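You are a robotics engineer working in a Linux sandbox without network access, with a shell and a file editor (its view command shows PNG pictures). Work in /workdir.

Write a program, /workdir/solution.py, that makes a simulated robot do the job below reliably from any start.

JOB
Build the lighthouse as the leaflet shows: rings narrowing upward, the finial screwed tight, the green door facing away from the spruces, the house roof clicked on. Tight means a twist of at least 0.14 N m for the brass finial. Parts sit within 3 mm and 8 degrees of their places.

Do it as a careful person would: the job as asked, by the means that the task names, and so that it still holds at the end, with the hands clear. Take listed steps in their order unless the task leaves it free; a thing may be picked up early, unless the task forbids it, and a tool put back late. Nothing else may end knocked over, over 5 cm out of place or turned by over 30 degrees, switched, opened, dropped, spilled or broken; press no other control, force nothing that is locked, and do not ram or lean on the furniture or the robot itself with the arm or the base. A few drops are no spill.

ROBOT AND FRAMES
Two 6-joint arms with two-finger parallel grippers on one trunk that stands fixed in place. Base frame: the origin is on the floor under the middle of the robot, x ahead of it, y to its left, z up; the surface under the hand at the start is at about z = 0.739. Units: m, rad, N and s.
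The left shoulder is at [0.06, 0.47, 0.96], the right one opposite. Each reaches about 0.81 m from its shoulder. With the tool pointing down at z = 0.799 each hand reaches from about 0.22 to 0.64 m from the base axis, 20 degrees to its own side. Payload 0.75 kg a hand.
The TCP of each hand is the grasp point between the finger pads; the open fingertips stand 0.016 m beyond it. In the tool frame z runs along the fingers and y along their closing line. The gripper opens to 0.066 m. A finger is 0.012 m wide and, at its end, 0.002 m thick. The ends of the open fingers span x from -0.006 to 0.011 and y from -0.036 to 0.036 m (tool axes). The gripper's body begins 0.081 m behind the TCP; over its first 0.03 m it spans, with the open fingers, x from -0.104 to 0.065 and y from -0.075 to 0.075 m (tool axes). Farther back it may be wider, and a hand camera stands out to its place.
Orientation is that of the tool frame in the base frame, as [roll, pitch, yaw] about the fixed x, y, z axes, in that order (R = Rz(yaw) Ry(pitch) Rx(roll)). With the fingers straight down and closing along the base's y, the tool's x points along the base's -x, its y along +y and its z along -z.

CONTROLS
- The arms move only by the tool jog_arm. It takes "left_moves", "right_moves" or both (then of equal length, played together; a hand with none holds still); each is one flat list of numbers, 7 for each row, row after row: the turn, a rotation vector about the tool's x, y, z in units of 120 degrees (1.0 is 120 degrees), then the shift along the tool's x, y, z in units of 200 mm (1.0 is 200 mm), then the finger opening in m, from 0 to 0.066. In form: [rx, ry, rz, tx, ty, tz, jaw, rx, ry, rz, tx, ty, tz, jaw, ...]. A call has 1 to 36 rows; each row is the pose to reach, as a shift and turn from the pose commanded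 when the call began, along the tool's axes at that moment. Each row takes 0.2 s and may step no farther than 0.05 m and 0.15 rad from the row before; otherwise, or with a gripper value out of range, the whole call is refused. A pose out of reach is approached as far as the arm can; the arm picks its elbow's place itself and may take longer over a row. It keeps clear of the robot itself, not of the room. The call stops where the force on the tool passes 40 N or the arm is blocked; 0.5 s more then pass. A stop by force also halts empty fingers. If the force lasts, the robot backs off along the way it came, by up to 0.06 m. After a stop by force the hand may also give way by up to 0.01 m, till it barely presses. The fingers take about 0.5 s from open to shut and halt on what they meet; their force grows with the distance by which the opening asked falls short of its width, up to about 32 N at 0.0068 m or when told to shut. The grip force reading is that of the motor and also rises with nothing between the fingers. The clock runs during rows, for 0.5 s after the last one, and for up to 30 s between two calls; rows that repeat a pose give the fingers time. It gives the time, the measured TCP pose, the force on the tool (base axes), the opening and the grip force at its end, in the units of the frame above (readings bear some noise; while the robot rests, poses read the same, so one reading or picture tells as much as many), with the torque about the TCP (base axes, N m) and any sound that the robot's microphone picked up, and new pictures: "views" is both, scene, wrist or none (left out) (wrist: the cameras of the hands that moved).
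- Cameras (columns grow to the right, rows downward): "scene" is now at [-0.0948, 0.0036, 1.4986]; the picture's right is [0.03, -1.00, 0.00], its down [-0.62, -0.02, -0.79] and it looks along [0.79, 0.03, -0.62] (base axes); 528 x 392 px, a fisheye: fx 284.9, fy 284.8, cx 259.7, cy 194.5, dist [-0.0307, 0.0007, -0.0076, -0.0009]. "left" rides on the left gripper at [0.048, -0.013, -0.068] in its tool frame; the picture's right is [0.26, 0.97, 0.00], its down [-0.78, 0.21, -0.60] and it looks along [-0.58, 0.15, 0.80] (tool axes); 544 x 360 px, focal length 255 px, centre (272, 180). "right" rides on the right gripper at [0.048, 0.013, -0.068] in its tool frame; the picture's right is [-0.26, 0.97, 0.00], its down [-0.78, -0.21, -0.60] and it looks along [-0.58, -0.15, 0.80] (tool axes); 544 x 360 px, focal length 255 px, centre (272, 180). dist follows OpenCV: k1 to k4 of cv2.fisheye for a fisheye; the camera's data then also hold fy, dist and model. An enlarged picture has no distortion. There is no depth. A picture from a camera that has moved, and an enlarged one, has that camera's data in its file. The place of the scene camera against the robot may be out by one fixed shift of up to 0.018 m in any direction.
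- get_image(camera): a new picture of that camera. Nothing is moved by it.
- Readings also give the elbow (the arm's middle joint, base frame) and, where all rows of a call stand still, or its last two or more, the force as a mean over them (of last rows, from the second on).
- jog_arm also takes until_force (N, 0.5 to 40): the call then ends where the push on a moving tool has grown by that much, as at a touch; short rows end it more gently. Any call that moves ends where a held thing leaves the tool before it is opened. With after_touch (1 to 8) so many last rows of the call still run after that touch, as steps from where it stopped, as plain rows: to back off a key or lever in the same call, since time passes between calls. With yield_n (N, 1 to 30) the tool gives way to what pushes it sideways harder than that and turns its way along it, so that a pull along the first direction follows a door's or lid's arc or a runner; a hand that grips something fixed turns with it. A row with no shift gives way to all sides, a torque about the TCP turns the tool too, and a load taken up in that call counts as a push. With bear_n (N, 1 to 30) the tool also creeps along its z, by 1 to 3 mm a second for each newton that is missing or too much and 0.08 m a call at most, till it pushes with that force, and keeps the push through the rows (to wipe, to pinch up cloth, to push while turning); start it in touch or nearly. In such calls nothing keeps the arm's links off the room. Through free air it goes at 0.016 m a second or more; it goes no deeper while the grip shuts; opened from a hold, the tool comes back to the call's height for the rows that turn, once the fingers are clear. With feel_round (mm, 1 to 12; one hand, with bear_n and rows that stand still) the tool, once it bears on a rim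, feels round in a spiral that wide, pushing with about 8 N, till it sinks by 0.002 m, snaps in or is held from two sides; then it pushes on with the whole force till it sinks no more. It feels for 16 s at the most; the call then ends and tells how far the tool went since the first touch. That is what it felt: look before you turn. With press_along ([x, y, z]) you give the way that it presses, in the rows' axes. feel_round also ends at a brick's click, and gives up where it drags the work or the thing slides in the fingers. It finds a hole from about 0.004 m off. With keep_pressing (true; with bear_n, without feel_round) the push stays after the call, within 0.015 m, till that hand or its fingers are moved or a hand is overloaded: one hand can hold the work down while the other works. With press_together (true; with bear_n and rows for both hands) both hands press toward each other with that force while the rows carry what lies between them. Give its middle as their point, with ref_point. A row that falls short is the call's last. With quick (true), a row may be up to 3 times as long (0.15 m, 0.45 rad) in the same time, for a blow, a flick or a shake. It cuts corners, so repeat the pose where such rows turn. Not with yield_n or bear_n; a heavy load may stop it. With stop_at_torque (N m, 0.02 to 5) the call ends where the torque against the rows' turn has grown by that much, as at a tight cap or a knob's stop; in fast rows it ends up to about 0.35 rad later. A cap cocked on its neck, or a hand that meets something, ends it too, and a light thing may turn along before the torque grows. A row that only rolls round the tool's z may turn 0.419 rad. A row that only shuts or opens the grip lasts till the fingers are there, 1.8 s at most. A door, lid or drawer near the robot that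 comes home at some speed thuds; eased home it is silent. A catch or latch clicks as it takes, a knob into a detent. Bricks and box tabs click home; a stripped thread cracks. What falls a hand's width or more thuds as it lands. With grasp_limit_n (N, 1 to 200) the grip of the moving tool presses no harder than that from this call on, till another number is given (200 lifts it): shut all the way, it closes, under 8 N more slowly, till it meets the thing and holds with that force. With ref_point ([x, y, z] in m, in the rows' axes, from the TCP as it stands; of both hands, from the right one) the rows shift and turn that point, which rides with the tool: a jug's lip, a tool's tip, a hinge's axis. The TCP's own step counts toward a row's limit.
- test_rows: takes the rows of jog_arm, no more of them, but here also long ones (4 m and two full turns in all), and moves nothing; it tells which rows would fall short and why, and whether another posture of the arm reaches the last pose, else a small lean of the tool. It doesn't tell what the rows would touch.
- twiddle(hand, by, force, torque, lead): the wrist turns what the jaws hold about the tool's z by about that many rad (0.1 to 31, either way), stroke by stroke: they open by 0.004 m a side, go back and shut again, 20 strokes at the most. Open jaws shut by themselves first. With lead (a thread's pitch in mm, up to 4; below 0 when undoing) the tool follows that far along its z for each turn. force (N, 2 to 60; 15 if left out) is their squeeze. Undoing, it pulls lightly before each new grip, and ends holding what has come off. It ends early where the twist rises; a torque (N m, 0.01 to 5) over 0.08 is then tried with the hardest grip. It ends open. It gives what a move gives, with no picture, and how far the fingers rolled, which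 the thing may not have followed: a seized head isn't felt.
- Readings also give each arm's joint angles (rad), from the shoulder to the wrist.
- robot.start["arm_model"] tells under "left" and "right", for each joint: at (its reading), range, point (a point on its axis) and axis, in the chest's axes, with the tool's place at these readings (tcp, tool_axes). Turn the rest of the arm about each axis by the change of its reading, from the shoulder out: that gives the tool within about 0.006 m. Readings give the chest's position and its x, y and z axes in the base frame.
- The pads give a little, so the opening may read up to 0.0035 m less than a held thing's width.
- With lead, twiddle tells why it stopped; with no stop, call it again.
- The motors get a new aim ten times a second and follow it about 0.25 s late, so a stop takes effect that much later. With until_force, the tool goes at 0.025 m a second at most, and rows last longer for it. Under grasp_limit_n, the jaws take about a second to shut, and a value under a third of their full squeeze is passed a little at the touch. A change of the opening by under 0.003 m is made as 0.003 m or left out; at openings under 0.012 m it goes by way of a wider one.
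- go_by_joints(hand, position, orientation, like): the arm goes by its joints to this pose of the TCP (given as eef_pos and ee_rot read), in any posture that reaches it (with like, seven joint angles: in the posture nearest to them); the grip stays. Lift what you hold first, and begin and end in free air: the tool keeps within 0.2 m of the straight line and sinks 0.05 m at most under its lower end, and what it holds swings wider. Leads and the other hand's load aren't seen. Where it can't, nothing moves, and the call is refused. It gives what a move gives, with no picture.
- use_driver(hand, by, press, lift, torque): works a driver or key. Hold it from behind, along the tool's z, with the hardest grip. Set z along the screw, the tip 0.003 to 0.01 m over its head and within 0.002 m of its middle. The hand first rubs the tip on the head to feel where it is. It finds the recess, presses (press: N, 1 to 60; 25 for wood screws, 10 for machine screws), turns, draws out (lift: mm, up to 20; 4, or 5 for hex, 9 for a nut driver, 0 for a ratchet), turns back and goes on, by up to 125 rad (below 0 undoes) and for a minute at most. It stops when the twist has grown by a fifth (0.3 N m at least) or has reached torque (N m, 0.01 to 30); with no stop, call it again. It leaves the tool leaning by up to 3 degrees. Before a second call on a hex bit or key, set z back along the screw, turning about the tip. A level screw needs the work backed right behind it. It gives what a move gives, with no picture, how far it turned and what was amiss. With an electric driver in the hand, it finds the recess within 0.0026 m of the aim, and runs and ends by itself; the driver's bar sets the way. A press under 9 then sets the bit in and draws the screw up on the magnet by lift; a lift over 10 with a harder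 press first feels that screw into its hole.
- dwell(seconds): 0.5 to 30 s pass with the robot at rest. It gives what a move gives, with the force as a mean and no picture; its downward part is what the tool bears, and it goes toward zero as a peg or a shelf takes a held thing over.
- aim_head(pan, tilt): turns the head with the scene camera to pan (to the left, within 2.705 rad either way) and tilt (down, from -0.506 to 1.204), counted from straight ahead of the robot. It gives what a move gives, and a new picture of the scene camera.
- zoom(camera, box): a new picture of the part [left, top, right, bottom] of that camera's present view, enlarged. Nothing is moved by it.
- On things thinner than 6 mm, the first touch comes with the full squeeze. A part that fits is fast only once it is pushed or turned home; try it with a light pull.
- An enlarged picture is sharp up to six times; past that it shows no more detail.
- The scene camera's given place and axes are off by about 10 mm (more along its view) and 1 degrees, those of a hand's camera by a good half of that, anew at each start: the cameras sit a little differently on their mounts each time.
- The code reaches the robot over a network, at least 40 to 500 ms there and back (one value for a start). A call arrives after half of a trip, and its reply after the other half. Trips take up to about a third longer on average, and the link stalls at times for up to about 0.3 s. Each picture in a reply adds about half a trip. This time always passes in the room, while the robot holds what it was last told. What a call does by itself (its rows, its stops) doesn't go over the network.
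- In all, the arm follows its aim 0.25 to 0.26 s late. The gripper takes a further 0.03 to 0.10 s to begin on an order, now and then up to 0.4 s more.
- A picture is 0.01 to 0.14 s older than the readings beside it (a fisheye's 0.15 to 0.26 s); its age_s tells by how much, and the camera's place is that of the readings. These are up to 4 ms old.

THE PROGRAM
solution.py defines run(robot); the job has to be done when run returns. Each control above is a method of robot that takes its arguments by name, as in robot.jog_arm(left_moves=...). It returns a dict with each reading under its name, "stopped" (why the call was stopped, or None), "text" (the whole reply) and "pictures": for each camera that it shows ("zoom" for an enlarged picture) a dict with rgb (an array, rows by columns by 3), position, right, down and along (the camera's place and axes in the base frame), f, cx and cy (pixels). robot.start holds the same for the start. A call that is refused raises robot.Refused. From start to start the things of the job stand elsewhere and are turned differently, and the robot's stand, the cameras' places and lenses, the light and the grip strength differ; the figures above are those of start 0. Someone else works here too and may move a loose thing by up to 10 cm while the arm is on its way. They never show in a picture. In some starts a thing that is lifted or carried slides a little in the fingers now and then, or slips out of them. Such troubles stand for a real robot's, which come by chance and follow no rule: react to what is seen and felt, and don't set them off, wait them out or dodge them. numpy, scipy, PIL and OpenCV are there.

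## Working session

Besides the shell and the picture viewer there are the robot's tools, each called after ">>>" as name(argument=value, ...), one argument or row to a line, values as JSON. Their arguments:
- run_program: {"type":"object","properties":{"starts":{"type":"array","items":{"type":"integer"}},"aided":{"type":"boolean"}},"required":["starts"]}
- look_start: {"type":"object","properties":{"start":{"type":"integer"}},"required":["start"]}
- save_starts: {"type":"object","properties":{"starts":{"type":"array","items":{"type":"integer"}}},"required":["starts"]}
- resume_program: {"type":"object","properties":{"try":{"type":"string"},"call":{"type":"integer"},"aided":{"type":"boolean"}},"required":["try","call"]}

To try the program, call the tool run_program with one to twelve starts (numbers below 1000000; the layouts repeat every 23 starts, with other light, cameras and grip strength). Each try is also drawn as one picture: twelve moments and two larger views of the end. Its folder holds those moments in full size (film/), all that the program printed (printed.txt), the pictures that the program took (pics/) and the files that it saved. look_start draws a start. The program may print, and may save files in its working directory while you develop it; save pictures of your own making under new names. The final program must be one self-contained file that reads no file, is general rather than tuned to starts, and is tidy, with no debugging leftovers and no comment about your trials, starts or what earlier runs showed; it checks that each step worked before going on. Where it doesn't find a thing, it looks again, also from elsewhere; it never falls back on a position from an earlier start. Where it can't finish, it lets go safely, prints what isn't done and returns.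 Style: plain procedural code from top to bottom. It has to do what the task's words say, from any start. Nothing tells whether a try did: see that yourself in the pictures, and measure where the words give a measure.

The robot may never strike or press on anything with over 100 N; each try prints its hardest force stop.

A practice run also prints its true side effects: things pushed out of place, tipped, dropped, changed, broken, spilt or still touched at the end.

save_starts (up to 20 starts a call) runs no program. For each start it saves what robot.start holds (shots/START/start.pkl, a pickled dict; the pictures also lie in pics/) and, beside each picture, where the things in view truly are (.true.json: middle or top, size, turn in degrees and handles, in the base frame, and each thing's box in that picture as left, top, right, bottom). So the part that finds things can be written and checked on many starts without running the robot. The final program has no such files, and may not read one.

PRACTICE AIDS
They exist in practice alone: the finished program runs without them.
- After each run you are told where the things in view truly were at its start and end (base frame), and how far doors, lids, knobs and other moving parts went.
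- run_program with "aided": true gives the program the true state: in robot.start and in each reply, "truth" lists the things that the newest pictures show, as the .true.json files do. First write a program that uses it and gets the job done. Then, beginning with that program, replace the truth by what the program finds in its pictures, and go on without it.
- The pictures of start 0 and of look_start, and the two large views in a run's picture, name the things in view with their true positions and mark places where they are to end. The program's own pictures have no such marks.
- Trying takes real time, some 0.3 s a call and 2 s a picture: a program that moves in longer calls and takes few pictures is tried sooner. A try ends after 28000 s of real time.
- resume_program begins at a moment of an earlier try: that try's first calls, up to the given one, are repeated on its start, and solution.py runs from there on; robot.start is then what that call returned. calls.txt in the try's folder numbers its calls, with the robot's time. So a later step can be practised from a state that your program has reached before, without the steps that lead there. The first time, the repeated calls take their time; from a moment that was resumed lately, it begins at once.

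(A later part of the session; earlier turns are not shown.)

View /workdir/tmp/a.png

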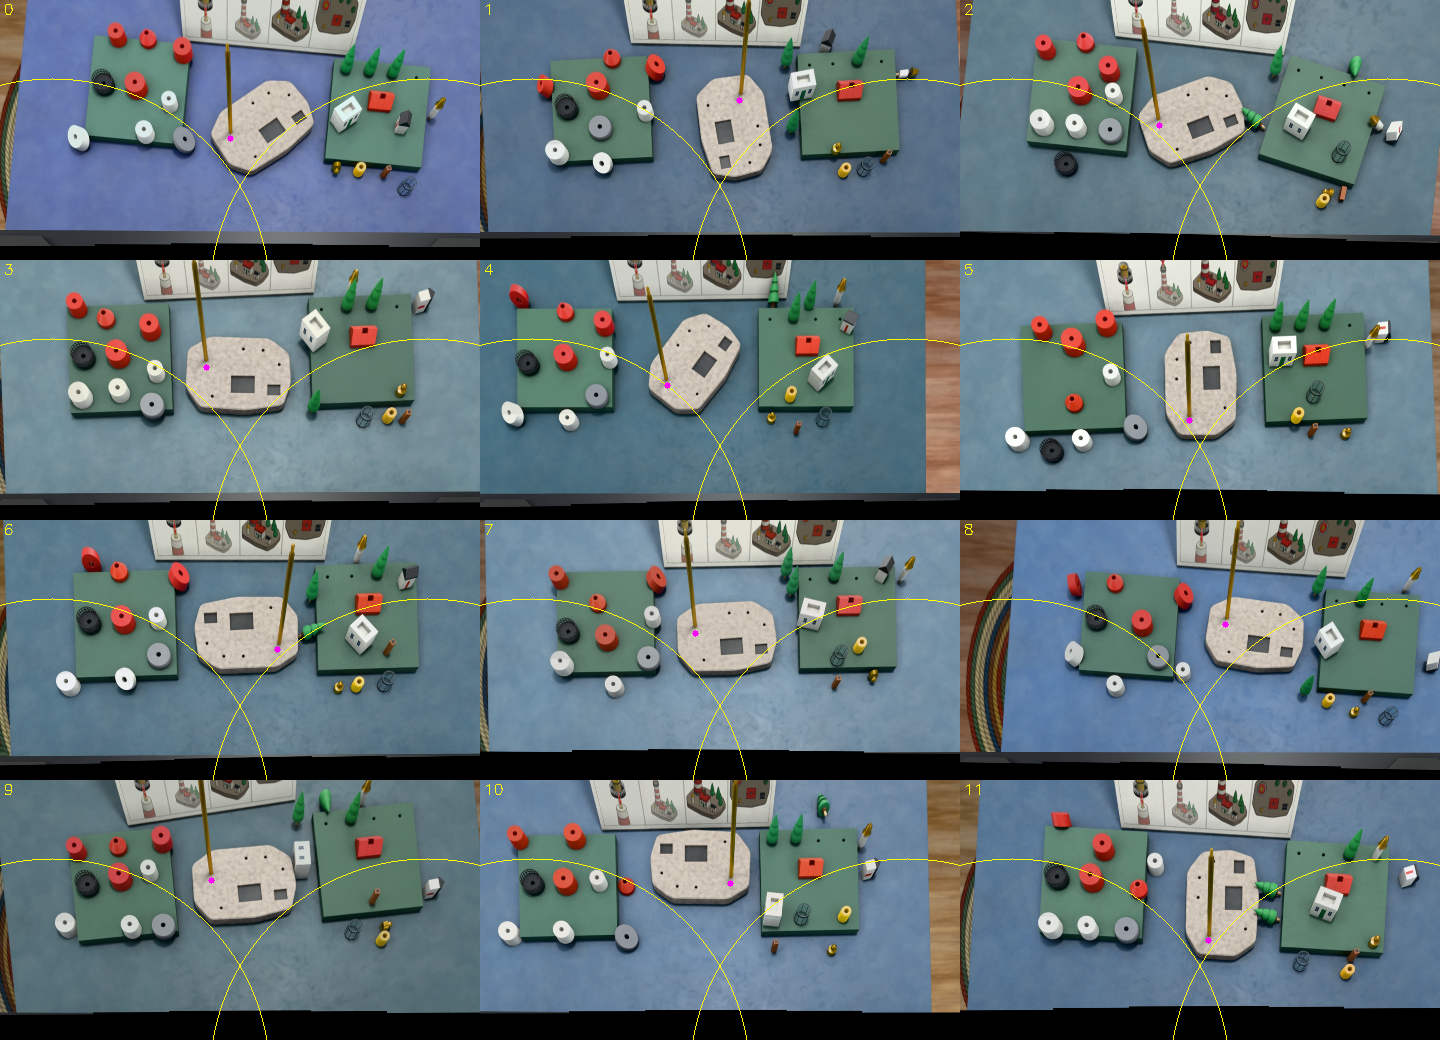

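```bash
cd /workdir && sed -n '41,200p' runs/015_start11/trace.txt | cut -c1-330 | head -50; echo; grep -v found runs/015_start6/trace.txt | sed -n '14,75p' | cut -c1-190; cat runs/015_start6/printed.txt | tail -5
```

```text
110   on -2.9 [-0.2 -1.4 -1.4] lag 4.9 F [5.1 3.9 3.5]
111 height [0.3 2.6 8.3] [ 1.3 -2.1 -0.9] 0.55
112 inhand [-0.   0.   0.2] [-0.2 -1.   0.1] 0.78
113 grip 0.0 (10,) gap 20.4 off [ 0.2  0.5 -5.1] F [5.5 5.4 3. ]
114 swing [-0.9 -1.3  4.4] z -1.8 rot [ 0.6 -0.3  0.6] F [5.4 6.6 1.6] M [-0.07, 0.07, 0.03] roll -0.018 gap 20.4 grip 11.1
115 swing [-1.3 -0.7  4.6] z -1.6 rot [ 0.7 -0.3  0.4] F [-3.1 -4.2  0. ] M [0.08, -0.03, 0.05] roll -0.040 gap 20.4 grip 11.2
116 swing [-1.6 -0.   4.7] z -1.5 rot [ 0.8 -0.   0.6] F [-2.3 -3.3 -1.7] M [0.1, -0.07, 0.04] roll -0.021 gap 20.4 grip 11.1
117 height [0.1 1.7 7.8] [-0.6 -0.1  5.3] 0.60
118 inhand [ 0.   0.  -0.7] [ 1.3 -0.4 -0.3] 0.83
120 grip 0.049001951799563764 () gap 48.5 off [ 0.8 -0.7  0.3] F [2.6 4.  1.2]
122 height [0.1 2.  8.1] [ -1.1  -1.3 -11.2] 0.73
123 PRINT saved
123 stroke 14.999999999999995 150.0 [-0.2  0.  18.9]
127   appr [-0.9 -0.7 11.7] aim [-0. -0.] rot [ 0.2 -0.1  0.1] F [2.6 2.  1.9]
128    ~ twiddle fingers rolled: 0.942 | strokes: 3 | stopped: the twist at the wrist rose to the torque asked for
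128 twiddle 3 0.05 [  7.5 -11.2  -0.4] z 7.7 rot [ -3.2   3.5 -14. ] F [2.4 1.9 0.9] M [-0.1, 0.04, 0.02] roll 0.007 gap 34.0 grip 0.1
129 height [0.1 2.9 7.1] [-0.9 -0.8  7.5] 0.76
130    ~ twiddle fingers rolled: 0.0 | strokes: 0 | stopped: the jaws are shut, and hold nothing
130 twiddle 6 0.05 [  8.6 -12.9   1.3] z 9.4 rot [ -3.3   3.6 -14.1] F [-2.  -3.9 -1.4] M [0.01, 0.01, 0.0] roll -0.000 gap 0.0 grip 0.0
131 height [0.1 3.  6.8] [-0.7 -0.4 -0.4] 0.71
132    ~ twiddle fingers rolled: 0.0 | strokes: 0 | stopped: the jaws are shut, and hold nothing
132 twiddle 6 0.05 [  8.6 -12.9   1.3] z 9.4 rot [ -3.3   3.6 -14.1] F [-2.1 -4.  -1.3] M [0.02, -0.01, -0.02] roll 0.014 gap 0.0 grip 0.1
133 height [0.2 3.  6.9] [-1.1 -1.2  3.5] 0.70
134    ~ twiddle fingers rolled: 0.0 | strokes: 0 | stopped: the jaws are shut, and hold nothing
134 twiddle 12 0.05 [  8.6 -12.9   1.3] z 9.4 rot [ -3.3   3.6 -14.1] F [-2.2 -3.9 -1.3] M [0.0, -0.03, 0.0] roll -0.005 gap 0.0 grip 0.0
135 height [0.  3.  6.8] [-0.8 -0.2  4.9] 0.69
136    ~ twiddle fingers rolled: 0.0 | strokes: 0 | stopped: the jaws are shut, and hold nothing
136 twiddle 12 0.05 [  8.6 -12.9   1.3] z 9.4 rot [ -3.3   3.6 -14.1] F [-1.8 -4.  -1.3] M [-0.01, -0.03, -0.01] roll 0.006 gap 0.0 grip 0.1
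137 height [0.1 3.  6.9] [-0.7 -0.6 12. ] 0.70
138    ~ twiddle fingers rolled: 0.0 | strokes: 0 | stopped: the jaws are shut, and hold nothing
138 twiddle 3 0.1 [  8.6 -12.9   1.3] z 9.4 rot [ -3.3   3.6 -14.1] F [-2.  -3.7 -1.4] M [0.03, -0.06, 0.03] roll -0.045 gap 0.0 grip 0.1
139 height [0.1 3.  6.9] [-0.7 -0.8 -7.4] 0.71
140    ~ twiddle fingers rolled: 0.0 | strokes: 0 | stopped: the jaws are shut, and hold nothing
140 twiddle 3 0.15 [  8.6 -12.9   1.3] z 9.4 rot [ -3.3   3.6 -14.1] F [-2.  -4.1 -1.2] M [-0.02, -0.01, 0.0] roll 0.002 gap 0.0 grip 0.1
141 height [0.2 2.9 7. ] [-1.1 -1.3 -1.7] 0.71
142    ~ twiddle fingers rolled: 0.0 | strokes: 0 | stopped: the jaws are shut, and hold nothing
142 twiddle 3 0.2 [  8.6 -12.9   1.3] z 9.4 rot [ -3.3   3.6 -14.1] F [-2.2 -3.8 -1.4] M [-0.01, -0.04, -0.01] roll 0.004 gap 0.0 grip 0.0
143 height [0.1 3.  6.8] [-0.9 -0.8 -3.7] 0.72
144    ~ twiddle fingers rolled: 0.0 | strokes: 0 | stopped: the jaws are shut, and hold nothing
144 twiddle 3 0.3 [  8.6 -12.9   1.3] z 9.4 rot [ -3.3   3.6 -14.1] F [-2.  -3.9 -1.4] M [-0.03, -0.05, -0.01] roll 0.007 gap 0.0 grip 0.0
145 height [0.1 2.9 6.9] [-0.9 -1.  -8.5] 0.70
146    ~ twiddle fingers rolled: 0.0 | strokes: 0 | stopped: the jaws are shut, and hold nothing
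146 twiddle 3 0.45 [  8.6 -12.9   1.3] z 9.4 rot [ -3.3   3.6 -14.1] F [-2.  -4.  -1.4] M [0.01, -0.03, -0.02] roll 0.012 gap 0.0 grip 0.0
147 height [0.2 3.  7. ] [-0.9 -1.3 -7.5] 0.73
148    ~ twiddle fingers rolled: 0.0 | strokes: 0 | stopped: the jaws are shut, and hold nothing
148 twiddle 3 0.7 [  8.6 -12.9   1.3] z 9.4 rot [ -3.3   3.6 -14.1] F [-1.8 -4.1 -1.5] M [0.01, -0.02, 0.0] roll -0.006 gap 0.0 grip 0.0
149 height [-0.   3.   6.8] [ -0.6   0.1 -10.6] 0.70
149 Traceback (most recent call last):
  File "solution.py", line 1945, in run
    try: body(Logged(robot))

100 seat [-0.1  0.4  0. ] [ 0.2 -0.1  0. ] [(134, 0.94), (311, 0.79)]
100 PRINT saved
103   appr [-0.7  1.1  2.3] aim [0. 0.] rot [0.2 0.1 0.3] F [7.2 6.3 2.8]
104   on -2.9 [-0.7  1.   2.3] lag 2.7 F [7.1 4.8 3.8]
105   on -2.9 [-0.7  1.   2.3] lag 5.5 F [6.1 5.2 4.4]
106   on -2.9 [-0.8  1.   2.2] lag 8.3 F [5.5 3.7 4.8]
107   on -2.9 [-0.8  1.   2.2] lag 11.2 F [2.  2.5 5.1]
108 height [ 0.5  1.5 10.2] [-1.5 -2.3 10.7] 0.84
109   on 0.0 [-0.8  1.   2.2] lag 11.2 F [4.9 3.2 7.3]
110 height [ 0.4  1.6 10.1] [-1.2 -1.6 12.5] 0.84
111 inhand [ 0.2  0.  -0.3] [-0.   0.3  0. ] 0.89
112 grip 0.0 (10,) gap 20.1 off [ -3.5   0.8 -10.7] F [5.3 4.2 6.9]
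113 swing [-0.1 -0.5  6.9] z -2.0 rot [ 0.5 -0.2  0.1] F [1.9 1.8 2.8] M [-0.05, 0.02, 0.03] roll -0.031 gap 20.5 grip 9.2
114 swing [0.5 0.1 6. ] z -2.9 rot [ 0.5 -0.2 -0.5] F [-3.2 -3.4  5.8] M [-0.09, 0.14, 0.0] roll -0.000 gap 20.5 grip 8.7
115 swing [1.3 0.  5.5] z -3.4 rot [ 0.3 -0.5 -0.1] F [-5.  -6.1  1.9] M [0.02, -0.06, 0.04] roll -0.035 gap 20.5 grip 8.7
116 height [ 0.1 -1.2  7. ] [ -0.2  -1.6 -17. ] 0.62
117 inhand [ 1.9 -0.1 -2.6] [ 1.  -2.3 -0.2] 0.83
119 grip 0.048688391924495394 () gap 48.5 off [0.2 0.1 1.8] F [2.4 2.2 1.6]
121 height [-0.1 -0.8  7. ] [  1.   -1.  -34.7] 0.81
122 PRINT saved
122 stroke 7.500000000000012 165.0 [ 1.6  0.  18.7]
126   appr [ 1.5  0.6 -6.8] aim [-0. -0.] rot [-0.8  0.9 -0.3] F [-2.8 -2.1 -1.4]
128 grip 0.0 (6,) gap 17.5 off [-1.9  0.1  0.3] F [-0.5 -0.2  1.2]
128 gripped [-1.1  1.6 -0.1] z -6.9 rot [-0.2  0.   0.1] F [-0.5 -0.2  1.2] M [-0.08, 0.09, 0.0] roll 0.016 gap 17.5 grip 8.4
129 swing [ 4.2  2.  -0.1] z -7.5 rot [ 0.7 -0.7 -0.2] F [11.1  9.8  2.3] M [-0.02, 0.09, 0.02] roll -0.012 gap 17.5 grip 7.8
130 swing [ 5.  -2.3  0.4] z -7.4 rot [-0.  -0.7 -0.5] F [-4.8 -9.  -2. ] M [0.0, -0.06, 0.05] roll -0.045 gap 17.5 grip 6.2
132 grip 0.036 () gap 35.6 off [-0.1  0.9 -0.4] F [-2.8 -2.8 -1.8]
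134 height [-0.6 -1.8  8.6] [-5.1  3.4 -0.1] 0.81
137 grip 0.0 (6,) gap 21.1 off [-1.6 -0.8 -2.7] F [0.1 0.5 0.1]
137 gripped [-0.   1.5  2.9] z 5.9 rot [ 0.5 -0.4  0.2] F [0.1 0.5 0.1] M [-0.03, 0.06, -0.01] roll 0.019 gap 21.1 grip 8.4
138 swing [ 4.  -0.6  3.2] z 5.7 rot [ 0.6 -1.  -0.2] F [5.4 3.4 0.6] M [0.14, -0.13, 0.0] roll 0.001 gap 21.1 grip 7.6
139 swing [ 4.1 -4.2  3.6] z 5.6 rot [-0.  -0.6  0. ] F [ -9.7 -13.2  -0.1] M [-0.04, 0.03, 0.13] roll -0.136 gap 21.1 grip 8.0
141 grip 0.036 () gap 36.0 off [-0.3  1.9  0.7] F [4.2 4.  2.8]
143 height [-0.2 -1.7  8.3] [-0.1  0.1 -6.6] 0.86
146 grip 0.0 (6,) gap 21.1 off [-1.2 -0.1 -4.5] F [-1. -1.  1.]
146 gripped [-0.3  0.5  4.6] z 13.5 rot [ 0.5 -0.2  0. ] F [-1. -1.  1.] M [-0.16, 0.1, -0.04] roll 0.062 gap 21.1 grip 6.4
147 swing [ 2.4 -0.9  3.3] z 11.8 rot [ 0.2 -0.6 -0.3] F [4.1 2.  0.6] M [0.02, 0.05, 0.01] roll -0.004 gap 20.8 grip 4.8
148 swing [ 4.5 -2.9  3.9] z 11.8 rot [ 0.5 -0.9 -0.1] F [-3.8 -7.1 -1.1] M [-0.01, -0.05, 0.05] roll -0.046 gap 20.8 grip 6.2
150 grip 0.036 () gap 36.0 off [-0.4  1.6 -3.5] F [-0.6 -0.8  0. ]
152 height [ 0.  -2.   8.2] [ 0.3 -1.8  0.4] 0.84
155 grip 0.0 (6,) gap 21.5 off [-0.3 -1.1 -0.9] F [1.9 1.7 1.8]
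155 gripped [0.8 0.7 0.9] z 9.1 rot [ 0.2 -0.3 -0.3] F [1.9 1.7 1.8] M [-0.12, 0.05, 0.0] roll 0.014 gap 21.5 grip 4.4
156 swing [ 2.8 -1.8  0.8] z 8.5 rot [ 0.3 -0.4 -0.3] F [8.2 5.3 1.9] M [-0.04, 0.11, 0.07] roll -0.064 gap 20.5 grip 5.8
157 swing [ 3.9 -2.9  1.4] z 8.6 rot [-0.  -0.6 -0.7] F [-7.3 -9.3 -0.7] M [0.01, -0.04, 0.02] roll -0.015 gap 20.8 grip 6.4
159 grip 0.036 () gap 35.6 off [-1.2  1.  -9. ] F [-2.3 -2.1 -0.6]
161 height [-0.2 -2.1  7.8] [ 0.8 -0.7 -3.4] 0.81
164 grip 0.0 (6,) gap 21.1 off [-0.2 -0.7  0.2] F [1.1 0.7 1.7]
164 gripped [ 0.5  0.6 -0.2] z 6.5 rot [ 0.2 -0.1 -0. ] F [1.1 0.7 1.7] M [0.03, -0.11, 0.03] roll -0.045 gap 21.1 grip 8.4
165 swing [ 2.2 -2.   0.5] z 6.7 rot [ 0.  -0.2 -0.3] F [-0.5 -2.  -5.8] M [0.09, -0.09, 0.0] roll 0.002 gap 20.8 grip 5.4
166 swing [ 4.4 -3.1  3.8] z 9.5 rot [ 0.3 -0.6 -0.5] F [-5.5 -9.2 -1.9] M [0.04, 0.0, 0.05] roll -0.045 gap 20.8 grip 4.9
168 grip 0.036 () gap 35.6 off [-0.3  0.3 -0.6] F [-0.8 -1.1 -0.4]
170 height [-0.3 -2.1  7.4] [ 1.  -0.2  7.4] 0.82
173 grip 0.0 (6,) gap 21.1 off [-0.3 -0.9 -1.1] F [-0.3 -0.4  0.3]
173 gripped [0.7 0.6 1.1] z 8.8 rot [ 0.3 -0.3  0. ] F [-0.3 -0.4  0.3] M [0.07, -0.09, -0.04] roll 0.025 gap 21.1 grip 7.2
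174 swing [ 2.6 -1.9  2.1] z 9.3 rot [ 0.4 -0.5 -0.1] F [6.4 2.8 0.1] M [0.02, -0.05, 0.07] roll -0.072 gap 21.1 grip 6.0
175 swing [ 3.9 -3.2  3.7] z 10.5 rot [ 0.3 -0.5 -0.4] F [-6.5 -8.3 -2.1] M [0.03, -0.08, 0.04] roll -0.030 gap 20.8 grip 6.0
176    ~ jog_arm stopped in row 2 (right hand): the held thing left the tool; the commanded pose is now the measured one
176 PRINT finial: stopped in row 2 (right hand): the held thing left the tool; the commanded pose is now the measured one
177    ~ jog_arm stopped in row 7 (right hand): the held thing left the tool; the commanded pose is now the measured one
177 PRINT right arm: stopped in row 7 (right hand): the held thing left the tool; the commanded pose is now the measured one
181 PRINT ledge moved 18.5
193 plan finial 0.7  g0.1r-15>-15G0
348 calls 917s; hing left the tool; t; 177 right arm: stopped in row 7 (right hand): the held thing left the tool; 181 ledge moved 18.5; 204 finial: stopped in row 10 (right hand): the arm was blocked; the comma; 204 right arm: it cannot be put down as it is held; 204 right arm: it cannot be put down as it is held; 211 ledge moved 14.4; 234 finial: stopped in row 6 (right hand): the arm was blocked; the comman; 234 right arm: it cannot be put down as it is held; 234 right arm: it cannot be put down as it is held; 252 ledge moved 32.5; 275 finial: stopped in row 12 (right hand): the arm was blocked; the comma; 275 right arm: it cannot be put down as it is held; 275 right arm: it cannot be put down as it is held; 282 ledge moved 19.7; 294 finial: no grasp leads to its place; 309 finial: it is not where it was; 325 finial: no grasp leads to its place; 341 finial: it is not where it was; 347 NOT DONE finial
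```

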